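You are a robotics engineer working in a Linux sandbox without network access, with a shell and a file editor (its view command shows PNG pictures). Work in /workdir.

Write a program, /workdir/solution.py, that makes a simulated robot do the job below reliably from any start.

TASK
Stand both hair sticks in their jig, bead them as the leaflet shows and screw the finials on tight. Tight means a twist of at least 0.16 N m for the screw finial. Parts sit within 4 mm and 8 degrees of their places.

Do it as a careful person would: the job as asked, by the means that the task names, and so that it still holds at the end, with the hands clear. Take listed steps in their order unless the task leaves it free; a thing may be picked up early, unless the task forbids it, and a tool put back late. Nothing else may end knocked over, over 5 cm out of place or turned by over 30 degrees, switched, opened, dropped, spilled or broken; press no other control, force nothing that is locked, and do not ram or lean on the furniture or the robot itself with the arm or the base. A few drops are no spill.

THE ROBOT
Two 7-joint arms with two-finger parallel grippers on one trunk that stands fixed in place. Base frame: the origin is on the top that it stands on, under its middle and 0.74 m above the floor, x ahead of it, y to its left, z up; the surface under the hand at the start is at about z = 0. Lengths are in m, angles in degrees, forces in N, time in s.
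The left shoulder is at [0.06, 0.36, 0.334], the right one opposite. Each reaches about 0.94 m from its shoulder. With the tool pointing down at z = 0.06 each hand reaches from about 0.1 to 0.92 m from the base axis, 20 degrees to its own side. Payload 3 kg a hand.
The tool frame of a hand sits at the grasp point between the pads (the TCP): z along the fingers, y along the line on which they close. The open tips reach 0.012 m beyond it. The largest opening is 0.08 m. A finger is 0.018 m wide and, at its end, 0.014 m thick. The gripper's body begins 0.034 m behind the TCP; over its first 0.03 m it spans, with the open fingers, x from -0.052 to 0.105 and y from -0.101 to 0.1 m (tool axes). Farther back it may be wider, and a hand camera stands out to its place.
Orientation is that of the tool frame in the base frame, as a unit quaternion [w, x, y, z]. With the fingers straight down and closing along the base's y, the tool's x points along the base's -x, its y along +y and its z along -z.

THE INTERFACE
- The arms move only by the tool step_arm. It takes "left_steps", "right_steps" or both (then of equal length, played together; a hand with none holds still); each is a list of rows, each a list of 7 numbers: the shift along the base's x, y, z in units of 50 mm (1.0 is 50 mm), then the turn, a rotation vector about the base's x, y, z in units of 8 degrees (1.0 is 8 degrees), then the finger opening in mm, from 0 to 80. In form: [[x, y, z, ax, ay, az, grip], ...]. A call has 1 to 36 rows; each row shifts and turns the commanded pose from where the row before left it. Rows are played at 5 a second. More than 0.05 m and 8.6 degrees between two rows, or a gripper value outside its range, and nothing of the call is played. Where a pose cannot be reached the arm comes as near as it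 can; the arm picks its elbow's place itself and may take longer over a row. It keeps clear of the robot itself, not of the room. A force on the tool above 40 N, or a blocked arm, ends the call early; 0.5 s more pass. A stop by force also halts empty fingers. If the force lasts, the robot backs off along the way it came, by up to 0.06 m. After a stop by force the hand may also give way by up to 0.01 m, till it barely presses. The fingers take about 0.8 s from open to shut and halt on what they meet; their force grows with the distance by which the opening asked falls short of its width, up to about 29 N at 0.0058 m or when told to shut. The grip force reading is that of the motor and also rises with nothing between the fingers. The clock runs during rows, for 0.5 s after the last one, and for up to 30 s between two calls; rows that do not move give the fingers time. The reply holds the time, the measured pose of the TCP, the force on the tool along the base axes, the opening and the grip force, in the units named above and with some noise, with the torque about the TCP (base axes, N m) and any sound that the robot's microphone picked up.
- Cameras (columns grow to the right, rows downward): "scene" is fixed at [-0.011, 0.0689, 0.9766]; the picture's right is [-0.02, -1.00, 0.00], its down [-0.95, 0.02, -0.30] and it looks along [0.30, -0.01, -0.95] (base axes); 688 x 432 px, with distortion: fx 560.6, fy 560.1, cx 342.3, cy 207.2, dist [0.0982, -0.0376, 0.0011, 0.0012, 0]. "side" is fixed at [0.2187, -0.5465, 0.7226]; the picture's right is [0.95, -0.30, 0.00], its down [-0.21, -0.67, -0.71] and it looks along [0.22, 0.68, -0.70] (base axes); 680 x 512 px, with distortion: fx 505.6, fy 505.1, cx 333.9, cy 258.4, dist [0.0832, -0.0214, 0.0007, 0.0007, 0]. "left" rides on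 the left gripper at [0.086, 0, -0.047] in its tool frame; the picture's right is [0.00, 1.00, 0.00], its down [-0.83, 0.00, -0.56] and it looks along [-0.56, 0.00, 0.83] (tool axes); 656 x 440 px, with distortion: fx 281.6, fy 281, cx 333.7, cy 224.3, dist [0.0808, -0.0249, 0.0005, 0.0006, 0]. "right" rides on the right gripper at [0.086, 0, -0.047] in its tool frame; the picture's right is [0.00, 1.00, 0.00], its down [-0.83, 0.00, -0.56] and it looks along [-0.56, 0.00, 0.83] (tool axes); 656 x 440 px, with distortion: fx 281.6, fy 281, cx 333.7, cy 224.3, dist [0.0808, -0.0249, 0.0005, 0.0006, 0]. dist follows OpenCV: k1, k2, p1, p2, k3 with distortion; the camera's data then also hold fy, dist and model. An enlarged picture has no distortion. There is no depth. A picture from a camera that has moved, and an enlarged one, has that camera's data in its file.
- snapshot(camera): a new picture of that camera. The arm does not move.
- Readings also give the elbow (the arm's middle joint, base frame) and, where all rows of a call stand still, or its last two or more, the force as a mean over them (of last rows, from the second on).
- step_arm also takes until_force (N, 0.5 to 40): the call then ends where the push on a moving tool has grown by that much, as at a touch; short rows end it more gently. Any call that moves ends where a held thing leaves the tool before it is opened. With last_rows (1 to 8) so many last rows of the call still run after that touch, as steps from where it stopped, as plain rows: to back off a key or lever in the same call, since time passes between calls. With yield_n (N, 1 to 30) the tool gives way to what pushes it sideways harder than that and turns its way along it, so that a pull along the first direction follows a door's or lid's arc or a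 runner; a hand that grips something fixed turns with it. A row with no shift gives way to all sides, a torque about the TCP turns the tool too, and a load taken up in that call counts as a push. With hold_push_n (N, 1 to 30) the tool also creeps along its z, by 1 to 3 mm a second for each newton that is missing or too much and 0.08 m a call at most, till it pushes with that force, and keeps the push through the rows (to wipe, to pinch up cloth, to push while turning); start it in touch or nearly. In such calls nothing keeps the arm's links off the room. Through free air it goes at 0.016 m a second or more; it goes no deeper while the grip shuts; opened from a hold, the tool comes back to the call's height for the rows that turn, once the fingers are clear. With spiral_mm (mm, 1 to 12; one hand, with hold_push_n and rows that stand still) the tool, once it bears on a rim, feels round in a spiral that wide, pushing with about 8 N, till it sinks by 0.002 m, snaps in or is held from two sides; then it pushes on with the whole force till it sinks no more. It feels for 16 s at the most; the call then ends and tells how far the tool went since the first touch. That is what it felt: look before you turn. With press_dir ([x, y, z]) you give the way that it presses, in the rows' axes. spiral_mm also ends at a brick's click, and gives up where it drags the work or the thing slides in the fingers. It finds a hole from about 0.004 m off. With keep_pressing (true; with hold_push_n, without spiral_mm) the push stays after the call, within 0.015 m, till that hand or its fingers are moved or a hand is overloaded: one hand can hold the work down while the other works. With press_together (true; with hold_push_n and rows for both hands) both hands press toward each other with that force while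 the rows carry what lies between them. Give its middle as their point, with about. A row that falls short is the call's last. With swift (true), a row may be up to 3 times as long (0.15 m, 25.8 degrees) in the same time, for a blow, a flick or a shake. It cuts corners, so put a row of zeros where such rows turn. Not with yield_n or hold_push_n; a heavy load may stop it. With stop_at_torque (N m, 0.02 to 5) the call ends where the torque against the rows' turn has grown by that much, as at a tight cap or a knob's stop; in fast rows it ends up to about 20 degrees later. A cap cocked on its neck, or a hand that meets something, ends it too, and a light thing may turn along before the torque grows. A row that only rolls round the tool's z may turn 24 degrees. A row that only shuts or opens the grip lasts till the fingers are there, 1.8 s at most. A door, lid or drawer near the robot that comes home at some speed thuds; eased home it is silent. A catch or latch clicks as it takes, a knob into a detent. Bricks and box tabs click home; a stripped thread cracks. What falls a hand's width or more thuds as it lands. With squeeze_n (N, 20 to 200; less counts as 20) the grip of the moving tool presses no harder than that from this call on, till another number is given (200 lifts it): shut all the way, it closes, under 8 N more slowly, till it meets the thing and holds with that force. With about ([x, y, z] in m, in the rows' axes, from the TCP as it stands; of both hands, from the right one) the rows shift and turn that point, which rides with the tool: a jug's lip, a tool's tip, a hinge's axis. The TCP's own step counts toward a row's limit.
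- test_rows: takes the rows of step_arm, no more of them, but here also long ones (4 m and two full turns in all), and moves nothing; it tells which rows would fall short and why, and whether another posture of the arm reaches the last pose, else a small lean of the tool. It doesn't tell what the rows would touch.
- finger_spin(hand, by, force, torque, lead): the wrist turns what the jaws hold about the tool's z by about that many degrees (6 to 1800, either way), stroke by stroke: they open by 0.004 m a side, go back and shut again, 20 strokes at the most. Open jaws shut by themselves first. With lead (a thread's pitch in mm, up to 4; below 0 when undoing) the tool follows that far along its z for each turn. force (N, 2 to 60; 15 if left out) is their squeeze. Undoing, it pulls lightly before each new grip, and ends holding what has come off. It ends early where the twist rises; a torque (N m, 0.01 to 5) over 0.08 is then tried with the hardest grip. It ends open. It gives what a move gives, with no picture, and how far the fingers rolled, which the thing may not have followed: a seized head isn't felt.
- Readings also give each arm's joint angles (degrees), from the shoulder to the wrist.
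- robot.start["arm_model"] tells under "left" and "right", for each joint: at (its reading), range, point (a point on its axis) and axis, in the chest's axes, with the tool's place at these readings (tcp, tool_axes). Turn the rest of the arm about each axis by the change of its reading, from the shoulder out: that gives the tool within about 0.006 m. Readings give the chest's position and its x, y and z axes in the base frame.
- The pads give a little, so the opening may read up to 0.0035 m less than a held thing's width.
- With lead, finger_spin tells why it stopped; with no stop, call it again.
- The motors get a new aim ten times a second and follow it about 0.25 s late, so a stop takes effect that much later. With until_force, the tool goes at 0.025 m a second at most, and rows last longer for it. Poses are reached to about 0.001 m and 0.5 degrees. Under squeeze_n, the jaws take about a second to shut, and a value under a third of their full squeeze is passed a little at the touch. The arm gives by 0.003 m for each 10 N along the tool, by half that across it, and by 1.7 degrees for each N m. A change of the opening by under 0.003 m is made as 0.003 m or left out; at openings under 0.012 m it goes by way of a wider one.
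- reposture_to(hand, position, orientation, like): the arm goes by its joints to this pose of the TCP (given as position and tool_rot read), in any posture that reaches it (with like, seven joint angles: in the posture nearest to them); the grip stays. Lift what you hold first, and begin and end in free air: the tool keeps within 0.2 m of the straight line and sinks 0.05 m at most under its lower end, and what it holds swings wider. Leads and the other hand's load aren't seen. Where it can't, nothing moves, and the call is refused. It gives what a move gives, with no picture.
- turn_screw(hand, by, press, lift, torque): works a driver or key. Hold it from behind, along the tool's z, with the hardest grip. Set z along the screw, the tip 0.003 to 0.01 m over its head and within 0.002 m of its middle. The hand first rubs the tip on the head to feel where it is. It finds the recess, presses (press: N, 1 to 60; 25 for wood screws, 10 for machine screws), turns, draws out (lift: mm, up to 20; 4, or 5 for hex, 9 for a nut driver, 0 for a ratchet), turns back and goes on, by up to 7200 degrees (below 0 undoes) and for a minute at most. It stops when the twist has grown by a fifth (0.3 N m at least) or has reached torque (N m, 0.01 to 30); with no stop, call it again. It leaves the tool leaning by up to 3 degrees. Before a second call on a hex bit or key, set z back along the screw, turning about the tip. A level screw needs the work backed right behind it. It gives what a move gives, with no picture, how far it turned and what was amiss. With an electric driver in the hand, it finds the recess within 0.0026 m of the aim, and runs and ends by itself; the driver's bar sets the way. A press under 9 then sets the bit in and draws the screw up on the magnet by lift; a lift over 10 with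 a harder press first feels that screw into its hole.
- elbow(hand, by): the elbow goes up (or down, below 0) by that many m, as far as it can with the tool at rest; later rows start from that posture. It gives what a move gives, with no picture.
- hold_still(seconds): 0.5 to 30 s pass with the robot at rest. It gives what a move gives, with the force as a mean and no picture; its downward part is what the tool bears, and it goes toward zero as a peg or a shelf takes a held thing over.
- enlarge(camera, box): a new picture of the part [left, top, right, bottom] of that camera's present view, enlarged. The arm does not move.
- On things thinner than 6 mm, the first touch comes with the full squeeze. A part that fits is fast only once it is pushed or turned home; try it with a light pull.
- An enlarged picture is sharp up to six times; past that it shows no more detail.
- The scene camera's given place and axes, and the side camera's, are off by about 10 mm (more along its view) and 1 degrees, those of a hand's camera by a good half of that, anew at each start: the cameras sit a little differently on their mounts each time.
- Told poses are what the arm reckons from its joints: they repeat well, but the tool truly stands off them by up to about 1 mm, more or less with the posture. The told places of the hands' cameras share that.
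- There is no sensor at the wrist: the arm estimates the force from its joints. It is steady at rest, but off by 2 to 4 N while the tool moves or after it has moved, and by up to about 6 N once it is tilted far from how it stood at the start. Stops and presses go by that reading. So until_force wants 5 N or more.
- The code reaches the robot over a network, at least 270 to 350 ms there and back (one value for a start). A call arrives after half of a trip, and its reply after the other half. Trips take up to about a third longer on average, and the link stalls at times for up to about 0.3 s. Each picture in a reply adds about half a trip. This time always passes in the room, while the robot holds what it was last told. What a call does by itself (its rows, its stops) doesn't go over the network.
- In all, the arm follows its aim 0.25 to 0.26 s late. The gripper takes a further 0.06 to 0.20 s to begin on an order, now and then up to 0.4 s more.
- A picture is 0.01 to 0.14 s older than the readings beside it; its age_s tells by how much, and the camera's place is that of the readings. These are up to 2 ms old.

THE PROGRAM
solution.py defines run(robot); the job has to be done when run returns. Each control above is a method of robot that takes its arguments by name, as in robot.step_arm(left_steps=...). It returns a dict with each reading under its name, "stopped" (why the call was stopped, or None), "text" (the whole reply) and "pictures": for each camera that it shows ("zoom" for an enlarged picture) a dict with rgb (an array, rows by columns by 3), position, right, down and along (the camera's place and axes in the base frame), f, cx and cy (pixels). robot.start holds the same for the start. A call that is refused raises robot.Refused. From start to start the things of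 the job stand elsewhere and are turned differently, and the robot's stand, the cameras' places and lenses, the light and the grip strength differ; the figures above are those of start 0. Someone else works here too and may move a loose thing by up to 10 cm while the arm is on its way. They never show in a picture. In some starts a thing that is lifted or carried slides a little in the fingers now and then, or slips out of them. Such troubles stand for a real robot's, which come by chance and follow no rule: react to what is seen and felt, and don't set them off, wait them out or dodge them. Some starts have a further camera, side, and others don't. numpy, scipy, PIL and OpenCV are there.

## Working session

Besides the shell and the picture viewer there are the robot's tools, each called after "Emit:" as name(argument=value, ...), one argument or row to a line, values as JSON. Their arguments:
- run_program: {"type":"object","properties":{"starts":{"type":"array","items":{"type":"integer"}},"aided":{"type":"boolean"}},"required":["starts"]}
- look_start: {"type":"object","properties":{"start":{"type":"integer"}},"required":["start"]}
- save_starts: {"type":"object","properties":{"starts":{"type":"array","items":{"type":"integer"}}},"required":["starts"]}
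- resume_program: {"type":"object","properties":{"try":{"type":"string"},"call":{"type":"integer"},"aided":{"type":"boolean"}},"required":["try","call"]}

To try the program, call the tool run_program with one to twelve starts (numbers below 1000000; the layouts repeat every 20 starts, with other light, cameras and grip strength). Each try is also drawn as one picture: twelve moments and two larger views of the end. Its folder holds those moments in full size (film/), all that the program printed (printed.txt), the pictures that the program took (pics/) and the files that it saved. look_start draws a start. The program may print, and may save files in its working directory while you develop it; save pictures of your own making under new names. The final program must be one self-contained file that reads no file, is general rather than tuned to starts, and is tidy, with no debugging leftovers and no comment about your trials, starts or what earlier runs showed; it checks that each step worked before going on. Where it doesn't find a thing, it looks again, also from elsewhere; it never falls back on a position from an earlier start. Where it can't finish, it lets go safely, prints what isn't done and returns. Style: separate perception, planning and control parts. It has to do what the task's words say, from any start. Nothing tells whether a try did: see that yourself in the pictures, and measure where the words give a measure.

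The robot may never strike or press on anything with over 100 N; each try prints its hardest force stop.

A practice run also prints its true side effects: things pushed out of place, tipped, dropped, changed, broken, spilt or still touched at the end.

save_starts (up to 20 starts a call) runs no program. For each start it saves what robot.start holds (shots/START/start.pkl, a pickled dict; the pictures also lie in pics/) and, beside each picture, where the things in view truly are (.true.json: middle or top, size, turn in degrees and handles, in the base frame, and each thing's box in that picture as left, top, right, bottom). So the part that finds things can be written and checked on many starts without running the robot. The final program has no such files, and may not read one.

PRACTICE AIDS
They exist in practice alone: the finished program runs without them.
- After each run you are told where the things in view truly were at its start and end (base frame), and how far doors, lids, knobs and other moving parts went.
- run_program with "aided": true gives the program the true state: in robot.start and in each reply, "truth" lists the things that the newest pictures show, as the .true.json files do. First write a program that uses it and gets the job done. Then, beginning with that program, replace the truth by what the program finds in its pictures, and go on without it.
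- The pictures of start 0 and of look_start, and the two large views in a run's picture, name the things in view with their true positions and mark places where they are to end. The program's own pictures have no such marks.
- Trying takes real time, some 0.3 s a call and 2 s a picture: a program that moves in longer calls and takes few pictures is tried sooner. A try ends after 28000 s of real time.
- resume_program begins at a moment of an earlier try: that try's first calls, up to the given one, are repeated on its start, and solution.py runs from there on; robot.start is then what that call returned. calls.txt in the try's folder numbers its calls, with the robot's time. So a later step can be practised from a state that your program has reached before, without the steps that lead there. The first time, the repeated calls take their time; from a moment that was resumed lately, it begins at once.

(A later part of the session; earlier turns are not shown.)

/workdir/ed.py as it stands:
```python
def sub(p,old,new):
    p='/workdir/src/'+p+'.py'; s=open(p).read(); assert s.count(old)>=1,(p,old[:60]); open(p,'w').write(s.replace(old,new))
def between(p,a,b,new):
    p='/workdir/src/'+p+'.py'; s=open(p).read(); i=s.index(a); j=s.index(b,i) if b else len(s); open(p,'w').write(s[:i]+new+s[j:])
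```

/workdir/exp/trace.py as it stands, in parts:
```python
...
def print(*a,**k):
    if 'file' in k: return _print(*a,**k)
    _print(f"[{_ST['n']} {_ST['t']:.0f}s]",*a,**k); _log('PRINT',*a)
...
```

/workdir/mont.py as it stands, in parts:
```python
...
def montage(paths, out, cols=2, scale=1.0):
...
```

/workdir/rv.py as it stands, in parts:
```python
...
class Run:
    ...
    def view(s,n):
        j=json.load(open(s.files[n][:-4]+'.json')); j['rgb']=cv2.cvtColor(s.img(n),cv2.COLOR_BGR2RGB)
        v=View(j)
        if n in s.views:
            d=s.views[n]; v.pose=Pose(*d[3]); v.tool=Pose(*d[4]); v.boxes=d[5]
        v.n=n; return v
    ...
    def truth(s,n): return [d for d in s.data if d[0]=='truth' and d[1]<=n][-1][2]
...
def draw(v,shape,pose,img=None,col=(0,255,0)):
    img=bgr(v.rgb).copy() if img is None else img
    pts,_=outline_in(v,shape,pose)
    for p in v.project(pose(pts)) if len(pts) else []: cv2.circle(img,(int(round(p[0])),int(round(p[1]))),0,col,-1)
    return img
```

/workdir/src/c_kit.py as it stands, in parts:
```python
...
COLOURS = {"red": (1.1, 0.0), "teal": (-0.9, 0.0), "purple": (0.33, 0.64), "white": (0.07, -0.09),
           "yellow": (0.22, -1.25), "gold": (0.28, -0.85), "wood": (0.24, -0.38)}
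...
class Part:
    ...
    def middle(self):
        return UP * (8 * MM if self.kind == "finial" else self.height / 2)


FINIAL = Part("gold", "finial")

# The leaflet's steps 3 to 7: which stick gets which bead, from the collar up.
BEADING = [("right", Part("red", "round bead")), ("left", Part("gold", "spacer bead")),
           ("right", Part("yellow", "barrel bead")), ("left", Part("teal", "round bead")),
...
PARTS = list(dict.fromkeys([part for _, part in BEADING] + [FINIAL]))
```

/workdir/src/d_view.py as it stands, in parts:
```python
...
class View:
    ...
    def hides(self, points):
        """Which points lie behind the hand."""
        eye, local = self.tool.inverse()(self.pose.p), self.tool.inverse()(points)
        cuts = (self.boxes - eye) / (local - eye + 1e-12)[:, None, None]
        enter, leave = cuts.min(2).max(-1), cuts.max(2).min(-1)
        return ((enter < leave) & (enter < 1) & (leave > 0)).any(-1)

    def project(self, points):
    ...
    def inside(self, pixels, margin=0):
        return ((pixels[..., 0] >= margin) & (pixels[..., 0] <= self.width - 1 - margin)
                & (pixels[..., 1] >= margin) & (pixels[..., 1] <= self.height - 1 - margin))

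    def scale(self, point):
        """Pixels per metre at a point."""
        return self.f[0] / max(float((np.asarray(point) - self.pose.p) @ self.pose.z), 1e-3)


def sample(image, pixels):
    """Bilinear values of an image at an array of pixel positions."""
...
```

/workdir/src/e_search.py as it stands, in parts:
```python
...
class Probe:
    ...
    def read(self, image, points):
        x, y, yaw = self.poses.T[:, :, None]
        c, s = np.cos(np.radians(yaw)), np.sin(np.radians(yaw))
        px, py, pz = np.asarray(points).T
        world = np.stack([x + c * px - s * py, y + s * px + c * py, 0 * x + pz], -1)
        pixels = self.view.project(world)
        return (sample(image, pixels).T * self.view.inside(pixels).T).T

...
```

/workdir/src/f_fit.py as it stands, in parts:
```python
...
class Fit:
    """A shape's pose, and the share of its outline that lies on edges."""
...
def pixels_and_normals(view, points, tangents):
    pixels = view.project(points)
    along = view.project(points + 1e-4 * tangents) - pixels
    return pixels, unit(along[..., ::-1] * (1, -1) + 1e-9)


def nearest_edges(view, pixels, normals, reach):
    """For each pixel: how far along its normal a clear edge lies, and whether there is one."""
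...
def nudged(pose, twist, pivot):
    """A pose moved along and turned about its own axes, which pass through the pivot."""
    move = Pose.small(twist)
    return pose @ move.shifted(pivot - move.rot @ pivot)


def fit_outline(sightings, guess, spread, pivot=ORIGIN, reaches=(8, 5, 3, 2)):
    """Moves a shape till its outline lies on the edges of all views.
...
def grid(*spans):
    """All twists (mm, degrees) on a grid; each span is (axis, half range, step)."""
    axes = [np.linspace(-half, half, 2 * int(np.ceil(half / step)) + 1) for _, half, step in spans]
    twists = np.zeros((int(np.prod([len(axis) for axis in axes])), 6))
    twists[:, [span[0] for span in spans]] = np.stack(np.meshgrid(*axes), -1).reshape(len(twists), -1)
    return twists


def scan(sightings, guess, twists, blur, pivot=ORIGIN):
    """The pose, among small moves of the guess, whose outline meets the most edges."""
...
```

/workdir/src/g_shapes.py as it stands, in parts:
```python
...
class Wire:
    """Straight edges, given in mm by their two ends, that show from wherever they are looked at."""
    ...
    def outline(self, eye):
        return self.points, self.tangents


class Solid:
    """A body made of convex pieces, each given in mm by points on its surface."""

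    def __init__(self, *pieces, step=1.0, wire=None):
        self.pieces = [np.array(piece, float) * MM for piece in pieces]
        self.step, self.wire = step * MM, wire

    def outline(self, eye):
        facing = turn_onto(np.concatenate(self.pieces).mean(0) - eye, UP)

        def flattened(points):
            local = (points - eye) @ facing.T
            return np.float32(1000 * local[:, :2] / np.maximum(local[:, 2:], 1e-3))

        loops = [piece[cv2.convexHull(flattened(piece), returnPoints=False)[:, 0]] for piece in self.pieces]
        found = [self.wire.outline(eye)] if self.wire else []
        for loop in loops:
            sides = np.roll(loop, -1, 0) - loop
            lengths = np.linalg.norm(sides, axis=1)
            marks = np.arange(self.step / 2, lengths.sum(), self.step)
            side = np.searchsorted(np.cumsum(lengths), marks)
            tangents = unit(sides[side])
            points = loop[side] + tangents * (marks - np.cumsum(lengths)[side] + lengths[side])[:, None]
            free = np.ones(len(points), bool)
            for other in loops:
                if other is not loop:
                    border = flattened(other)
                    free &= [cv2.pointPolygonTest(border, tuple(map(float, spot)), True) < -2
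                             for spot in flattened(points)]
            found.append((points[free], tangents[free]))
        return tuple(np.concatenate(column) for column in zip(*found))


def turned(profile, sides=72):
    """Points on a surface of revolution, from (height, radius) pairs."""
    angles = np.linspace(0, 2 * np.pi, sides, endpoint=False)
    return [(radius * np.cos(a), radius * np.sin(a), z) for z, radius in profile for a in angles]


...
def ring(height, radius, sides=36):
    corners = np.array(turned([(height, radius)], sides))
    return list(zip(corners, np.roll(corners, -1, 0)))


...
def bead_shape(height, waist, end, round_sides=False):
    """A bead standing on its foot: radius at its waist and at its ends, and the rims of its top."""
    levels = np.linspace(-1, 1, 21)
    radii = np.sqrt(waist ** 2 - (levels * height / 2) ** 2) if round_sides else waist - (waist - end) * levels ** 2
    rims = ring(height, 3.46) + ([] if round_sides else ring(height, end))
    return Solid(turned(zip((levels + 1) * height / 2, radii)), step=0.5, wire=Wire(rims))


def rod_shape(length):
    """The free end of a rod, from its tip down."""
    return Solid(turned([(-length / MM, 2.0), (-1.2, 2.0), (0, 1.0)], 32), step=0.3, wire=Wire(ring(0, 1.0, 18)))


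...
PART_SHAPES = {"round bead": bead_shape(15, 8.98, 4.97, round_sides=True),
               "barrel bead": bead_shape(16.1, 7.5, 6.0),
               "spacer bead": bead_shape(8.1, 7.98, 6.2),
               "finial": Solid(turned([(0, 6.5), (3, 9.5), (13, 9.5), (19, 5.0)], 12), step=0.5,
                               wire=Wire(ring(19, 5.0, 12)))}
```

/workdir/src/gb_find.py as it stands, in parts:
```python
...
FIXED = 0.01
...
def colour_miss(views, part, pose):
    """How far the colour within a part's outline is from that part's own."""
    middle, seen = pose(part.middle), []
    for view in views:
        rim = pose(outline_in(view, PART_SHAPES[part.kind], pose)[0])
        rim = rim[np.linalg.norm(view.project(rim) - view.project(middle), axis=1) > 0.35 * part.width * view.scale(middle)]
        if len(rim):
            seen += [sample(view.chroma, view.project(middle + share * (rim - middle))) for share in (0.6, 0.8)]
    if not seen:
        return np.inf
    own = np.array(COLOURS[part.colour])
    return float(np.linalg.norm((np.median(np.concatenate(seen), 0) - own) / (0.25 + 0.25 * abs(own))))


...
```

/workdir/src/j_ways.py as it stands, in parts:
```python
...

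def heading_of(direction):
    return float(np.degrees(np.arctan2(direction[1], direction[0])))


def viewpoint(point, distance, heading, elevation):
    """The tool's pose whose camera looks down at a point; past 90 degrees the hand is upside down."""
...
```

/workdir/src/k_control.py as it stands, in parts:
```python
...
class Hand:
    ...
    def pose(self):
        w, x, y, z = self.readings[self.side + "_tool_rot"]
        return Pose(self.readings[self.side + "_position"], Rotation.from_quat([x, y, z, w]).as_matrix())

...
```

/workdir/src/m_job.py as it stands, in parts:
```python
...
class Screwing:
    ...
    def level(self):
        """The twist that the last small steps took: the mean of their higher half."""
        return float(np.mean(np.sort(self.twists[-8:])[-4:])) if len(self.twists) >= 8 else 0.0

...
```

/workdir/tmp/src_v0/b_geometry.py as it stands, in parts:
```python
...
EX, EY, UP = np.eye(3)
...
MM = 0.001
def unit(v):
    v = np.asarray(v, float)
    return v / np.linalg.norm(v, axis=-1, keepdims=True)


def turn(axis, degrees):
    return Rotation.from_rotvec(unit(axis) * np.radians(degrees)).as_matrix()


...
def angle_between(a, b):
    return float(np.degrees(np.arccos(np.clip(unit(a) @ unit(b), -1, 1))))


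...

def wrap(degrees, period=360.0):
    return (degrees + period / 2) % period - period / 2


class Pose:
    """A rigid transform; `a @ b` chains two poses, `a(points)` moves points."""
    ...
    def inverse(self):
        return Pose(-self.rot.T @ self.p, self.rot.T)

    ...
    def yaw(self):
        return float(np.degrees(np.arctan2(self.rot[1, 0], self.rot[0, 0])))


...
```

View /workdir/tmp/m.png

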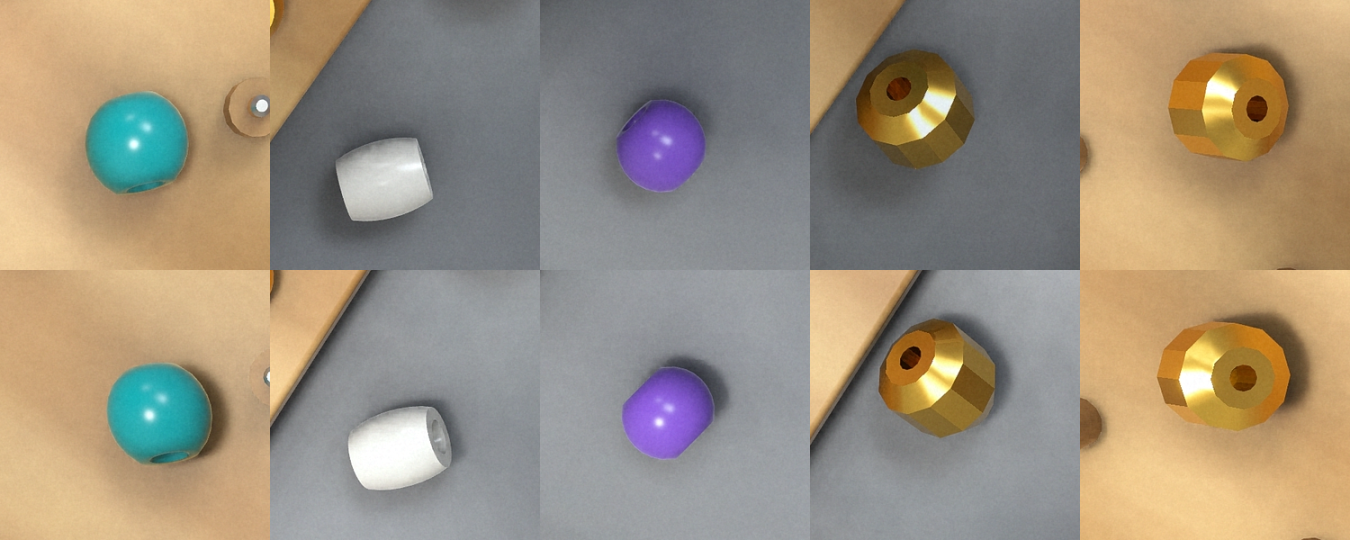

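```bash
cd /workdir; cat src/e_search.py
```

```text
# ======================================================================================
# Perception: searching a picture for the larger things
# ======================================================================================

def area_points(length, width, z, step=14 * MM):
    xs = np.linspace(-length / 2, length / 2, int(length / step) + 1)
    ys = np.linspace(-width / 2, width / 2, int(width / step) + 1)
    return np.array([(x, y, z) for x in xs for y in ys])


def border_points(length, width, z, step=14 * MM):
    points = area_points(length, width, z, step)
    return points[(abs(points[:, 0]) > length / 2 - 1e-6) | (abs(points[:, 1]) > width / 2 - 1e-6)]


class Probe:
    """Reads a view's colour cues at the points of a thing, for many flat poses at once."""

    def __init__(self, view, poses):
        self.view = view
        self.poses = poses

    def read(self, image, points):
        x, y, yaw = self.poses.T[:, :, None]
        c, s = np.cos(np.radians(yaw)), np.sin(np.radians(yaw))
        px, py, pz = np.asarray(points).T
        world = np.stack([x + c * px - s * py, y + s * px + c * py, 0 * x + pz], -1)
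        pixels = self.view.project(world)
        return (sample(image, pixels).T * self.view.inside(pixels).T).T

    def warm(self, points):
        return self.read(self.view.warm, points)

    def darker(self, points, *neighbours):
        """0 to 1 for each point: how much darker it is than all its neighbours."""
        around = np.min([self.read(self.view.light, beside) for beside in neighbours], 0)
        here = self.read(self.view.light, points)
        return np.clip((around - here) / 0.4, 0, 1) * (here > 0)

    def streak(self, points, beside):
        """0 to 1 for each point: how unlike it is to what lies on its two sides, which are alike."""
        here, left, right = (self.read(self.view.logs, points + side * beside) for side in (0, -1, 1))
        unlike = np.minimum(np.linalg.norm(here - left, axis=-1), np.linalg.norm(here - right, axis=-1))
        tints = (left - right)[..., 0] - (left - right)[..., 2]
        return np.clip(unlike / 0.45, 0, 1) * np.clip(1.5 - abs(tints) / 0.25, 0, 1) * (here[..., 0] > 0)

    def plate(self, length, width, height):
        """-1 to 1: wood inside the outline of a block and none round it."""
        inner = np.concatenate([area_points(length - 8 * MM, width - 8 * MM, height),
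                                border_points(length - 8 * MM, width - 8 * MM, height)])
        outer = border_points(length + 12 * MM, width + 12 * MM, 0.0)
        round_it = np.minimum(self.warm(outer), self.warm(outer + UP * height))
        return self.warm(inner).mean(-1) - round_it.mean(-1)


def jig_score(probe):
    slots = np.array([(side * SLOT_PITCH / 2, 0, JIG_HEIGHT) for side in (-1, 1)])
    dark = probe.darker(slots, *(slots + 11 * MM * way for way in (EX, -EX, EY, -EY)))
    return 0.7 * probe.plate(JIG_LENGTH, JIG_WIDTH, JIG_HEIGHT) + 0.3 * dark.mean(-1)


def board_score(probe):
    beads = np.sort(probe.read(probe.view.unlike_wood, PEGS + 7 * MM * UP), -1)[:, -3:]
    return 0.85 * probe.plate(BOARD_WIDTH, BOARD_LENGTH, BOARD_HEIGHT) + 0.15 * beads.mean(-1)


def rest_score(probe):
    blades = np.array([(x, y, 26) for x in range(-66, 30, 12) for y in (-25, 25)]) * MM
    dark = probe.darker(blades, blades + 12 * MM * EY, blades - 12 * MM * EY)
    return 0.7 * probe.plate(REST_LENGTH, REST_WIDTH, REST_HEIGHT) + 0.3 * dark.mean(-1)


def stick_score(probe):
    """The pose is that of the stick's middle, with x toward the rod."""
    def line(first, last):
        return np.array([(x, 0, 15) for x in range(first, last + 1, 8)]) * MM

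    blade, rod, beside = line(-84, 12), line(28, 84), 9 * MM * EY
    gold = probe.streak(rod, beside / 2) * probe.warm(rod)
    beyond = probe.streak(np.r_[line(-110, -102), line(102, 110)], beside)
    return 0.5 * probe.streak(blade, beside).mean(-1) + 0.3 * gold.mean(-1) + 0.2 * (1 - beyond.mean(-1))


def on_leaflet(marks):
    """Points of the leaflet's frame from places on its sheet (mm right of the middle, mm up)."""
    across, up = np.array(marks, float).T * MM
    lean = np.radians(LEAFLET_LEAN)
    return np.stack([across, up * np.sin(lean), 6 * MM + up * np.cos(lean)], -1)


def leaflet_score(probe):
    drawings = on_leaflet([(140, 65), (157, 65), (175, 65), (-133, 128), (-56, 125), (24, 125), (-83, 34)])
    blank = on_leaflet([(157, 35), (157, 95), (80, 15), (80, 120), (-55, 70), (-110, 70), (0, 70)])
    foot = [(x, 0) for x in range(-190, 191, 38)]
    edge = probe.darker(on_leaflet(np.add(foot, (0, -9))), on_leaflet(np.add(foot, (0, 12))))
    return 0.7 * (probe.warm(drawings).mean(-1) - probe.warm(blank).mean(-1)) + 0.3 * edge.mean(-1)


@dataclass
class Search:
    """How to search for a thing: `anchor` is a point of it that shows in the view's `cue`."""
    score: object
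    anchor: np.ndarray
    yaws: range
    least: float
    cue: str = "warm"
    step: float = 10 * MM


SEARCHES = {"jig": Search(jig_score, UP * JIG_HEIGHT, range(0, 180, 12), 0.8),
            "board": Search(board_score, UP * BOARD_HEIGHT, range(0, 180, 12), 0.8),
            "rest": Search(rest_score, UP * REST_HEIGHT, range(0, 180, 12), 0.8),
            "stick": Search(stick_score, np.array([0, 0, 15 * MM]), range(0, 180, 4), 0.74, "thin", 3 * MM),
            "leaflet": Search(leaflet_score, on_leaflet([(157, 65)])[0], range(-126, -53, 2), 0.72)}


def search(view, name, near=None, radius=0.15):
    """Where a view shows the named thing: (score, pose) pairs, the best first."""
    how = SEARCHES[name]
    score = how.score
    spots = area_points(0.9, 2.0, how.anchor[2], how.step) + (0.3, 0.1, 0)
    pixels = view.project(spots)
    spots = spots[view.inside(pixels) & (sample(getattr(view, how.cue), pixels) > 0.5)]
    poses = np.concatenate([np.c_[(spots - turn(UP, yaw) @ how.anchor)[:, :2], np.full(len(spots), yaw)]
                            for yaw in how.yaws])
    if near is not None:
        poses = poses[np.linalg.norm(poses[:, :2] - near[:2], axis=1) < radius]
    if not len(poses):
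        return []
    scores = np.concatenate([score(Probe(view, part)) for part in np.array_split(poses, len(poses) // 4000 + 1)])
    steps = np.array(list(itertools.product(range(-2, 3), repeat=3)), float)
    found = []
    for _ in range(5):
        seed = poses[np.argmax(scores)]
        scores[np.linalg.norm(poses[:, :2] - seed[:2], axis=1) < 0.03] = -1
        best = np.array([seed, seed + (0, 0, 180)])
        for size in (4.0, 2.0, 1.0):
            tried = (best[:, None] + steps * (size * MM, size * MM, size)).reshape(-1, 3)
            values = score(Probe(view, tried))
            best = tried[np.argsort(-values)[:4]]
        pose = Pose.flat(*best[0])
        if values.max() > how.least and all(pose.gap(other)[0] > 0.02 for _, other in found):
            found.append((float(values.max()), pose))
    return sorted(found, key=lambda pair: -pair[0])
```

```bash
cd /workdir; python3 - <<'E'
exec(open('ed.py').read())
sub('g_shapes','''    """A body made of convex pieces, each given in mm by points on its surface."""

    def __init__(self, *pieces, step=1.0, wire=None):
        self.pieces = [np.array(piece, float) * MM for piece in pieces]
        self.step, self.wire = step * MM, wire
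''','''    """A body made of convex pieces, each given in mm by points on its surface.

    `top` and `foot` are edges on its end faces, which show only where the face does.
    """

    def __init__(self, *pieces, step=1.0, top=(), foot=()):
        self.pieces = [np.array(piece, float) * MM for piece in pieces]
        self.step = step * MM
        self.faces = [(normal, Wire(edges)) for normal, edges in ((UP, top), (-UP, foot)) if edges]
''')
sub('g_shapes','''        found = [self.wire.outline(eye)] if self.wire else []
''','''        found = [wire.outline(eye) for normal, wire in self.faces if unit(eye - wire.points[0]) @ normal > 0.2]
''')
sub('g_shapes','''    """A bead standing on its foot: radius at its waist and at its ends, and the rims of its top."""''','''    """A bead standing on its foot: radius at its waist and at its ends, and the rims of its end faces."""''')
sub('g_shapes','''    rims = ring(height, 3.46) + ([] if round_sides else ring(height, end))
    return Solid(turned(zip((levels + 1) * height / 2, radii)), step=0.5, wire=Wire(rims))
''','''    top, foot = (ring(z, 3.46) + ([] if round_sides else ring(z, end)) for z in (height, 0))
    return Solid(turned(zip((levels + 1) * height / 2, radii)), step=0.5, top=top, foot=foot)
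''')
sub('g_shapes','wire=Wire(ring(0, 1.0, 18))','top=ring(0, 1.0, 18)')
sub('g_shapes','''wire=Wire(ring(19, 5.0, 12)))}''','''top=ring(19, 5.0, 12), foot=ring(0, 6.5, 12) + ring(0, 2.3, 24))}
BALL_SHAPE = Solid(turned([(8.7 * np.sin(a), 8.7 * np.cos(a)) for a in np.linspace(-1.5, 1.5, 25)], 48))''')
open('src/gb_find.py','a').write('''

def stray_candidates(view, part, spots):
    """Those of the spots at which a view shows a small thing of a part's colour, the likeliest first."""
    spots = spots[view.inside(view.project(spots), 6)]
    ahead = unit(spots - view.pose.p)
    right = unit(np.cross(ahead, view.pose.y))
    angles = np.radians(range(0, 360, 30))[:, None, None]
    spokes = np.cos(angles) * right + np.sin(angles) * np.cross(ahead, right)
    inner, outer = (sample(view.logs, view.project(spots + radius * MM * spokes)) for radius in (5, 14))
    colour = np.median(inner, 0)
    contrast = np.percentile(np.linalg.norm(outer - colour, axis=-1), 25, axis=0)
    scores = np.minimum(contrast / 0.4, 1) + 0.1 * contrast - 0.4 * part.unlike(colour[:, ::2] - colour[:, 1:2])
    found = []
    while len(found) < 12 and len(spots) and scores.max() > 0.25:
        found.append(spots[np.argmax(scores)])
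        scores[np.linalg.norm(spots - found[-1], axis=1) < 0.018] = 0
    return [spot for spot in found if not view.hides(spot[None])[0]]


def find_stray_part(views, part, middle):
    """A part that lies anyhow, with its middle near a point. Its y comes out level."""
    spans = [(0, 8, 1), (1, 8, 1), (2, 14, 1)][:len(views) + 1]
    middle = scan([(view, BALL_SHAPE) for view in views], Pose(middle), grid(*spans), 1.2).p
    if part is FINIAL:
        lies = [(0, 0), (180, 0), *itertools.product((90, 130), range(0, 360, 30))]
    else:
        lies = [(0, 0), *itertools.product((50, 90), range(0, 360, 30))]
    sightings = [(view, PART_SHAPES[part.kind]) for view in views]
    size = views[0].scale(middle) * MM

    def settled(pose, *reaches):
        rot = turn(UP, heading_of(pose.z)) @ turn(EY, angle_between(pose.z, UP))
        guess = Pose(pose(part.middle), rot) @ Pose(-part.middle)
        return fit_outline(sightings, guess, (2, 2, 2, 8, 8, FIXED), part.middle, np.maximum(np.array(reaches) * size, 2))

    guesses = [Pose(middle, turn(UP, yaw) @ turn(EY, tilt)) @ Pose(-part.middle) for tilt, yaw in lies]
    fits = sorted((settled(guess, 2, 1, 0.5) for guess in guesses), key=lambda fit: fit.support)
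    fit = max((settled(fit.pose, 1.5, 1, 0.5, 0.3) for fit in fits[-4:]), key=lambda fit: fit.support)
    return fit if colour_miss(views, part, fit.pose) < 0.85 else Fit(fit.pose, 0.0)
''')
sub('gb_find','''    if not seen:
        return np.inf
    own = np.array(COLOURS[part.colour])
    return float(np.linalg.norm((np.median(np.concatenate(seen), 0) - own) / (0.25 + 0.25 * abs(own))))
''','''    return float(part.unlike(np.median(np.concatenate(seen), 0))) if seen else np.inf
''')
sub('c_kit','''        return UP * (8 * MM if self.kind == "finial" else self.height / 2)
''','''        return UP * (8 * MM if self.kind == "finial" else self.height / 2)

    def unlike(self, chroma):
        """How far colours are from the part's own; under 1 is near."""
        own = np.array(COLOURS[self.colour])
        return np.linalg.norm((chroma - own) / (0.25 + 0.25 * abs(own)), axis=-1)
''')
sub('j_ways','''def heading_of(direction):
    return float(np.degrees(np.arctan2(direction[1], direction[0])))


''','')
sub('b_geometry','''def wrap(degrees''','''def heading_of(direction):
    return float(np.degrees(np.arctan2(direction[1], direction[0])))


def wrap(degrees''')
sub('b_geometry','''        return float(np.degrees(np.arctan2(self.rot[1, 0], self.rot[0, 0])))''','''        return heading_of(self.x)''')
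E
cat > tmp/s1.py <<'E'
exec(open('rv.py').read())
import re,time,sys
rnd=np.random.default_rng(0)
def pairs(R):
    out=[]
    T={}
    for l in open(R.dir+'/trace.txt'):
        if 'AREA' not in l: continue
        n=int(l[1:4]); tr=R.truth(n); pts=[np.array(list(map(float,p.split())))/1000 for p in re.findall(r"'\((.*?)\)'",l)]
        for k,p in enumerate(pts):
            t=min(tr,key=lambda t:np.linalg.norm(np.array(t['centre'])-p))
            zs=[m for m in sorted(R.files) if m>n][:2*len(pts)]
            out.append((n,t,zs[k],zs[k+len(pts)]))
    return out
KIND={'screw finial':'finial'}
if __name__=='__main__':
  ims=[]
  for run in sys.argv[1:]:
    R=Run('018_start'+run)
    for n,t,a,b in pairs(R):
        kind=KIND.get(t['name'],t['name']); views=[R.view(a),R.view(b)]; c=np.array(t['centre'])
        if t['tilt']==0 and c[2]>0.0235 and c[2]<0.032: continue
        parts=[p for p in PARTS if p.kind==kind]
        part=min(parts,key=lambda p:colour_miss(views,p,Pose(c-p.middle)))
        t0=time.time(); f=find_stray_part(views,part,c+rnd.normal(0,.003,3)); dt=time.time()-t0
        f1=find_stray_part(views[:1],part,c+rnd.normal(0,.003,3)*(1,1,0))
        z=f.pose.z; tilt=angle_between(z,UP)
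        print(run,a,str(part)[:12].ljust(12),'sup %.2f one %.2f'%(f.support,f1.support),'err',np.round((f.pose(UP*part.height/2)-c)*1000,1),'tilt %3.0f true %3d'%(tilt,t['tilt']),'head %4.0f'%heading_of(z),'cm %.2f %.1fs'%(colour_miss(views,part,f.pose),dt))
E
python3 - 2 4 7 < tmp/s1.py
```

```text
2 198 gold spacer  sup 1.00 one 1.00 err [0.7 1.3 0.9] tilt   0 true   0 head  -58 cm 0.58 0.9s
2 199 teal round b sup 0.92 one 0.98 err [0.2 0.7 1. ] tilt  99 true 101 head -139 cm 0.70 0.8s
2 200 yellow barre sup 0.51 one 0.00 err [ 0.5  1.1 -1.8] tilt  15 true   0 head  143 cm 0.08 0.8s
2 201 white barrel sup 0.99 one 1.00 err [0.5 1.3 0.9] tilt  85 true  86 head  137 cm 0.24 0.9s
2 202 purple round sup 0.96 one 0.98 err [0.2 0.6 1.3] tilt  79 true  79 head   76 cm 0.30 0.8s
2 203 gold finial  sup 0.36 one 0.52 err [-0.8 -4.   9.5] tilt   3 true 132 head   37 cm 0.07 0.9s
2 204 gold finial  sup 0.46 one 0.51 err [-1.1  1.4  2.7] tilt  81 true 132 head  -80 cm 0.32 0.8s
2 216 white barrel sup 0.98 one 0.99 err [0.  1.4 1.9] tilt  95 true  86 head  -43 cm 0.30 0.8s
2 217 purple round sup 0.91 one 0.97 err [-0.5  0.6  2.2] tilt  79 true  79 head   74 cm 0.27 0.8s
2 218 gold finial  sup 0.48 one 0.55 err [-2.3  2.5  8.6] tilt  82 true 132 head -151 cm 0.12 0.8s
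2 226 gold spacer  sup 0.00 one 0.88 err [ -9.8 -15.2   6.8] tilt  56 true   0 head  119 cm 1.63 0.8s
2 227 teal round b sup 0.81 one 0.98 err [0.4 0.4 3. ] tilt 100 true 101 head -137 cm 0.29 0.7s
2 228 yellow barre sup 0.94 one 0.98 err [0.1 0.7 3.1] tilt   0 true   0 head -136 cm 0.50 0.9s
2 229 white barrel sup 0.96 one 0.92 err [0.1 0.5 3.2] tilt  86 true  86 head  137 cm 0.23 0.8s
2 230 purple round sup 0.89 one 0.89 err [-0.7 -0.4  3.5] tilt 100 true  79 head -106 cm 0.26 0.8s
2 231 gold finial  sup 0.45 one 0.59 err [0.7 0.7 2.4] tilt 126 true 132 head   70 cm 0.09 0.8s
2 232 gold finial  sup 0.57 one 0.46 err [0.1 0.4 2. ] tilt 129 true 132 head  -54 cm 0.13 0.9s
2 244 purple round sup 0.88 one 0.93 err [0.1 0.2 0.5] tilt 101 true  79 head -105 cm 0.28 0.7s
2 250 purple round sup 0.86 one 0.87 err [0.5 0.7 1.6] tilt 100 true  79 head -104 cm 0.26 0.8s
2 251 gold finial  sup 0.42 one 0.52 err [-1.7  1.3 -1.5] tilt  92 true 132 head  176 cm 0.12 0.8s
4 224 gold spacer  sup 0.64 one 0.97 err [ 0.3  1.4 -2.1] tilt   1 true   0 head  -40 cm 0.19 0.7s
4 225 gold spacer  sup 0.55 one 0.96 err [ 0.   1.2 -2.4] tilt  53 true   0 head  156 cm 0.05 0.9s
4 226 yellow barre sup 0.74 one 0.96 err [ 0.5  1.1 -0.2] tilt   1 true   0 head   95 cm 0.14 0.9s
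4 227 purple round sup 0.60 one 0.96 err [-0.3  1.   0.3] tilt  44 true   0 head  143 cm 0.28 0.9s
4 228 gold finial  sup 0.42 one 0.53 err [0.6 0.3 1.1] tilt  88 true 132 head   63 cm 0.13 0.9s
4 238 gold spacer  sup 0.00 one 0.00 err [0.3 0.9 1.2] tilt   0 true   0 head  -89 cm 2.13 0.8s
4 239 white barrel sup 0.00 one 0.56 err [-0.4  0.9  1.2] tilt   0 true   0 head  -69 cm 0.92 0.8s
4 240 purple round sup 0.98 one 0.86 err [-0.6  1.3  0.4] tilt   0 true   0 head  -21 cm 0.20 0.8s
4 241 gold finial  sup 0.40 one 0.48 err [-0.3  0.6  7.4] tilt 121 true 132 head  -58 cm 0.11 0.9s
4 250 gold spacer  sup 0.94 one 0.93 err [1.  0.8 0.5] tilt   1 true   0 head  169 cm 0.15 0.7s
4 251 gold spacer  sup 0.92 one 0.94 err [1.1 0.5 0.8] tilt   1 true   0 head   84 cm 0.46 0.9s
4 252 yellow barre sup 0.92 one 0.88 err [0.6 0.8 0.6] tilt   0 true   0 head  124 cm 0.34 0.9s
4 253 gold finial  sup 0.50 one 0.59 err [1.4 1.1 0.1] tilt 126 true 132 head   59 cm 0.12 0.9s
4 262 white barrel sup 0.80 one 0.96 err [-0.4  0.7  0.5] tilt  91 true  94 head -122 cm 0.48 0.8s
4 263 purple round sup 0.83 one 0.88 err [-0.8  0.3  1.4] tilt   1 true   0 head   48 cm 0.30 0.8s
7 203 gold spacer  sup 0.47 one 0.52 err [ 2.5  0.7 -6. ] tilt  50 true   0 head   33 cm 0.10 0.8s
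7 204 white barrel sup 0.57 one 0.97 err [ 0.   0.9 -3.4] tilt   4 true   0 head  102 cm 0.25 0.9s
7 205 red round be sup 0.70 one 0.86 err [ 1.4  0.7 -1.4] tilt   4 true   0 head   40 cm 0.07 0.9s
7 206 gold spacer  sup 0.98 one 0.99 err [ 0.9 -0.5  0.4] tilt   1 true   0 head  150 cm 0.06 0.9s
7 207 red round be sup 0.90 one 0.98 err [ 0.7 -0.4  0.5] tilt  79 true  79 head  129 cm 0.49 0.8s
7 208 white barrel sup 0.00 one 0.00 err [ 4.7 -0.8  8.3] tilt   7 true   0 head -142 cm 2.90 0.9s
7 209 gold finial  sup 0.33 one 0.47 err [ 0.6 -0.8 -8.3] tilt  88 true 132 head -124 cm 0.06 0.8s
7 210 gold finial  sup 0.96 one 0.84 err [ 0.9 -0.2  0.6] tilt   0 true   0 head  -68 cm 0.15 0.9s
7 223 gold spacer  sup 0.00 one 0.00 err [-0.2 -0.2  0.9] tilt   0 true   0 head  139 cm 0.88 0.8s
7 224 white barrel sup 0.89 one 1.00 err [-0.2  0.   1.1] tilt   0 true   0 head   79 cm 0.30 0.8s
7 225 red round be sup 0.78 one 0.95 err [0.8 0.1 0.4] tilt   1 true   0 head  -48 cm 0.32 0.8s
7 226 gold spacer  sup 0.00 one 0.00 err [-1.2  1.3 -1.8] tilt  48 true   0 head  -88 cm 1.15 0.9s
7 227 white barrel sup 0.47 one 0.65 err [ 1.5 -0.5  8.6] tilt  52 true   0 head  146 cm 0.17 0.9s
7 228 gold finial  sup 0.52 one 0.44 err [ 0.3 -0.4  0.2] tilt 128 true 132 head   59 cm 0.16 0.8s
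7 229 gold finial  sup 0.94 one 0.66 err [ 0.5 -0.3  1.2] tilt   0 true   0 head   -3 cm 0.13 0.8s
7 241 gold spacer  sup 0.56 one 0.51 err [-0.2 -1.2  2.3] tilt  59 true   0 head -111 cm 0.31 0.8s
7 242 white barrel sup 0.90 one 0.45 err [ 0.2 -0.5  1.4] tilt   0 true   0 head  124 cm 0.24 0.9s
7 243 gold spacer  sup 0.89 one 0.90 err [ 0.8 -1.2  1.7] tilt   1 true   0 head   71 cm 0.10 0.8s
7 244 red round be sup 0.88 one 0.89 err [ 0.8 -0.7  1.9] tilt  79 true  79 head  128 cm 0.32 0.9s
7 245 yellow barre sup 0.93 one 0.98 err [0.2 0.4 2.2] tilt  86 true  94 head -130 cm 0.25 0.8s
7 246 white barrel sup 0.00 one 0.00 err [ 3.8 -1.8 13. ] tilt  39 true   0 head -122 cm 3.17 0.9s
7 247 gold finial  sup 0.55 one 0.58 err [ 0.6 -0.8  1.7] tilt 131 true 132 head   57 cm 0.10 0.9s
7 248 gold finial  sup 0.94 one 0.57 err [ 0.5 -0.9  1.8] tilt   0 true   0 head   92 cm 0.11 0.8s
7 261 teal round b sup 0.90 one 0.90 err [ 0.9 -0.6  0.5] tilt  78 true 101 head  104 cm 0.60 0.8s
7 267 teal round b sup 0.85 one 0.81 err [ 1.1 -1.1  1.4] tilt  99 true 101 head  -77 cm 0.51 0.9s
```

```bash
cd /workdir; python3 - <<'E'
exec(open('ed.py').read())
between('gb_find','def find_stray_part',None,'''def find_stray_part(views, part, middle):
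    """A part that lies anyhow, with its middle near a point."""
    spans = [(0, 6, 1), (1, 6, 1), (2, 8, 1)][:len(views) + 1]
    middle = scan([(view, BALL_SHAPE) for view in views], Pose(middle), grid(*spans), 1.2).p
    tilts = (90, 130) if part is FINIAL else (50, 90)
    lies = [(0, 0), (0, 15), (180, 0), (180, 15), *itertools.product(tilts, range(0, 360, 20))]
    sightings = [(view, PART_SHAPES[part.kind]) for view in views]
    spread = 2, 2, 2, 8, 8, 5 if part is FINIAL else FIXED

    def settled(guess, *reaches):
        pixels = np.maximum(np.array(reaches) * MM * views[0].scale(middle), 2)
        return fit_outline(sightings, guess, spread, part.middle, pixels)

    guesses = [Pose(middle, turn(UP, yaw) @ turn(EY, tilt) @ turn(UP, 15)) @ Pose(-part.middle) for tilt, yaw in lies]
    fits = sorted((settled(guess, 2, 1, 0.5) for guess in guesses), key=lambda fit: fit.support)
    fit = max((settled(fit.pose, 1.5, 1, 0.5, 0.3) for fit in fits[-5:]), key=lambda fit: fit.support)
    return fit if colour_miss(views, part, fit.pose) < 1.0 else Fit(fit.pose, 0.0)
''')
E
sed -i 's/rnd.normal(0,.003,3)/rnd.normal(0,.002,3)/g' tmp/s1.py
python3 - <<'E'
import sys; __name__='x'
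exec(open('tmp/s1.py').read())
ims=[]
for run in '247':
    R=Run('018_start'+run)
    for n,t,a,b in pairs(R):
        kind=KIND.get(t['name'],t['name']); views=[R.view(a),R.view(b)]; c=np.array(t['centre'])
        if t['tilt']==0 and c[2]>0.0235 and c[2]<0.032: continue
        parts=[p for p in PARTS if p.kind==kind]
        part=min(parts,key=lambda p:colour_miss(views,p,Pose(c-p.middle)))
        f=find_stray_part(views,part,c+rnd.normal(0,.002,3)); tilt=angle_between(f.pose.z,UP)
        bad=min(abs(tilt-t['tilt']),abs(180-tilt-t['tilt']) if kind!='finial' else 99)>8
        if bad or f.support<0.7:
            print(run,a,str(part)[:12].ljust(12),'sup %.2f'%f.support,'err',np.round((f.pose(UP*part.height/2)-c)*1000,1),'tilt %3.0f true %3d'%(tilt,t['tilt']),'cm %.2f'%colour_miss(views,part,f.pose))
            if len(ims)<24 and (bad or f.support==0):
                for v in views:
                    im=draw(v,PART_SHAPES[kind],f.pose); x,y=np.clip(v.project(c).astype(int),90,(566,350)); im=im[y-90:y+90,x-90:x+90].copy(); cv2.putText(im,f'{run} {a}',(2,14),0,.5,(0,0,255),1); ims.append(im)
montage(ims,'/workdir/tmp/m.png',8,0.95)
E
```

```text
2 200 yellow barre sup 0.00 err [0.3 1.1 1. ] tilt 180 true   0 cm 1.12
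2 203 gold finial  sup 0.40 err [-1.8 -2.  12. ] tilt  82 true 132 cm 0.06
2 204 gold finial  sup 0.46 err [0.1 0.6 0.8] tilt  76 true 132 cm 0.29
2 218 gold finial  sup 0.46 err [-1.1  4.3 13.3] tilt   4 true 132 cm 0.13
2 226 gold spacer  sup 0.54 err [ 0.2 -0.   4.4] tilt  54 true   0 cm 0.49
2 231 gold finial  sup 0.46 err [-0.2 -1.4  6.4] tilt   5 true 132 cm 0.09
2 232 gold finial  sup 0.55 err [0.2 0.7 1.8] tilt  88 true 132 cm 0.15
2 251 gold finial  sup 0.44 err [-1.6  1.3 -1.4] tilt  92 true 132 cm 0.15
4 224 gold spacer  sup 0.58 err [ 0.7  1.  -0.2] tilt   7 true   0 cm 0.19
4 225 gold spacer  sup 0.58 err [ 0.1  1.1 -2.7] tilt  54 true   0 cm 0.04
4 227 purple round sup 0.60 err [-0.4  1.2 -0.6] tilt  44 true   0 cm 0.30
4 228 gold finial  sup 0.45 err [ 0.4 -0.   2.2] tilt  87 true 132 cm 0.12
4 238 gold spacer  sup 0.00 err [0.3 0.9 1.1] tilt   0 true   0 cm 2.13
4 239 white barrel sup 0.49 err [ 0.3  0.4 -5.3] tilt  54 true   0 cm 0.90
4 241 gold finial  sup 0.66 err [0.4 0.7 0.8] tilt 129 true 132 cm 0.09
7 208 white barrel sup 0.00 err [ 4.6 -0.9  8.4] tilt 174 true   0 cm 2.90
7 226 gold spacer  sup 0.00 err [-1.4  1.  -1.1] tilt  95 true   0 cm 1.15
7 227 white barrel sup 0.42 err [ 1.6 -1.1  8.5] tilt  88 true   0 cm 0.22
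7 228 gold finial  sup 0.66 err [ 0.3 -0.3  0.6] tilt 128 true 132 cm 0.16
7 246 white barrel sup 0.00 err [ 4.4 -1.   9.7] tilt   8 true   0 cm 3.04
```

View /workdir/tmp/m.png

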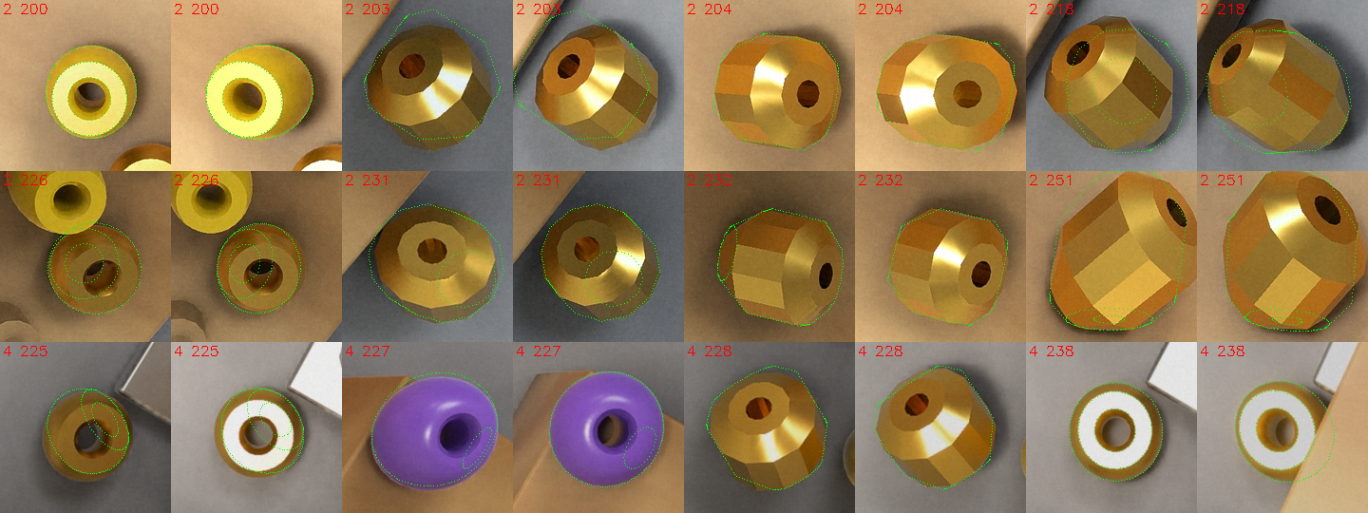

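```bash
cd /workdir; python3 - <<'E'
import sys; __name__='x'
exec(open('tmp/s1.py').read())
from scipy.optimize import least_squares
class Fac:
    def __init__(s,prof,hole=2.3):
        s.prof=prof; V=np.array(turned(prof,12)).reshape(len(prof),12,3); s.V=V; s.hole=hole
    def edges(s,eye):
        V=s.V; eye=eye/MM; n=len(V); out=[]
        N=np.cross(np.roll(V,-1,1)[:-1]-V[:-1],V[1:]-V[:-1]); vis=(unit(N)*unit(eye-V[:-1])).sum(-1)>0.08
        foot=np.full((1,12),eye[2]<V[0,0,2]-10); top=np.full((1,12),eye[2]>V[-1,0,2]+10); A=np.r_[foot,vis,top]
        for i in range(n):
            for k in range(12):
                if A[i,k] or A[i+1,k]: out.append((i,k,i,(k+1)%12))
        for i in range(n-1):
            for k in range(12):
                if vis[i,k] or vis[i,k-1]: out.append((i,k,i+1,k))
        return out,foot[0,0]
def pts(prof,hole,E,foot):
    V=np.array(turned(prof,12)).reshape(len(prof),12,3); E=np.array(E); a,b=V[E[:,0],E[:,1]],V[E[:,2],E[:,3]]
    P=(a[:,None]+np.array([.3,.5,.7])[:,None]*(b-a)[:,None]).reshape(-1,3); T=np.repeat(unit(b-a),3,0)
    if foot:
        an=np.linspace(0,2*np.pi,24,endpoint=False); P=np.r_[P,np.c_[hole*np.cos(an),hole*np.sin(an),0*an]]; T=np.r_[T,np.c_[-np.sin(an),np.cos(an),0*an]]
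    return P*MM,T
def prof(x): return [(0,x[0]),(x[1],9.5),(x[2],9.5),(x[3],x[4])]
S=[]
for run,a0,head in (('2',231,70),('2',232,-54),('2',203,70),('2',204,-54),('2',251,-54),('2',218,70),('4',228,59),('4',253,59),('7',228,59),('7',247,57),('7',210,0),('7',229,0)):
    R=Run('018_start'+run)
    for n,t,a,b in pairs(R):
        if a==a0:
            for m in (a,b):
                rot=turn(UP,head)@turn(EY,t['tilt'])@turn(UP,15) if t['tilt'] else turn(UP,t['yaw'])
                S.append([R.view(m),Pose(np.array(t['centre'])+(.0005,.0005,.001),rot)@Pose(-UP*0.010)])
x=np.array([5,4,14,20,5,2.1])
class W:
    def __init__(s,x): s.x=x
    def outline(s,eye): return pts(prof(s.x),s.x[5],*Fac(prof(s.x)).edges(eye))
for it,reach in enumerate((8,6,4,3,2,2)):
    M=[]
    for s in S:
        v,p=s
        if it==0: p=scan([(v,W(x))],p,grid((0,2.5,.4),(1,2.5,.4),(2,2.5,.4)),.25)
        f=fit_outline([(v,W(x))],p,(.7,.7,.7,3,3,4),UP*0.01,(reach,max(2,reach/2))); s[1]=p=f.pose
        E,foot=Fac(prof(x)).edges(p.inverse()(v.pose.p)); P,T=pts(prof(x),x[5],E,foot)
        px,nr=pixels_and_normals(v,p(P),T@p.rot.T); off,cl=nearest_edges(v,px,nr,reach); M.append((v,p,E,foot,px+off[:,None]*nr,nr,cl,f.support))
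    def res(y):
        r=[]
        for k,(v,p,E,foot,ed,nr,cl,_) in enumerate(M):
            tw=y[6+6*k:12+6*k]; r+=[((v.project(nudged(p,tw,UP*0.01)(pts(prof(y),y[5],E,foot)[0]))-ed)*nr).sum(1)[cl],tw/(3,3,3,5,5,5)]
        return np.concatenate(r)
    y=least_squares(res,np.r_[x,np.zeros(6*len(M))],loss='cauchy',f_scale=0.6,max_nfev=4).x; x=y[:6]
    for k,s in enumerate(S): s[1]=nudged(s[1],y[6+6*k:12+6*k],UP*0.01)
    print(np.round(x,2),np.round(np.mean([m[-1] for m in M]),2))
print([round(m[-1],2) for m in M]); print([round(angle_between(s[1].z,UP)) for s in S])
ims=[]
for v,p in S[::3]:
    im=draw(v,W(x),p); a,b=np.clip(v.project(p(UP*.01)).astype(int),90,(566,350)); ims.append(im[b-90:b+90,a-90:a+90])
montage(ims,'/workdir/tmp/m.png',8,0.95)
E
```

```text
[ 5.92  3.54 13.63 19.65  5.01  2.25] 0.58
[ 5.35  3.13 13.23 19.15  5.01  2.29] 0.66
[ 5.35  3.13 13.23 19.15  5.01  2.29] 0.82
[ 5.35  3.13 13.23 19.15  5.01  2.29] 0.83
[ 5.35  3.13 13.23 19.15  5.01  2.29] 0.83
[ 5.35  3.13 13.23 19.15  5.01  2.29] 0.83
[0.79, 0.8, 0.82, 0.82, 0.79, 0.84, 0.8, 0.82, 0.84, 0.79, 0.88, 0.84, 0.79, 0.8, 0.77, 0.8, 0.87, 0.77, 0.74, 0.78, 0.87, 0.97, 0.92, 0.95]
[132, 132, 132, 132, 132, 132, 133, 133, 132, 132, 132, 132, 133, 133, 132, 132, 132, 132, 132, 133, 0, 0, 0, 0]
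```

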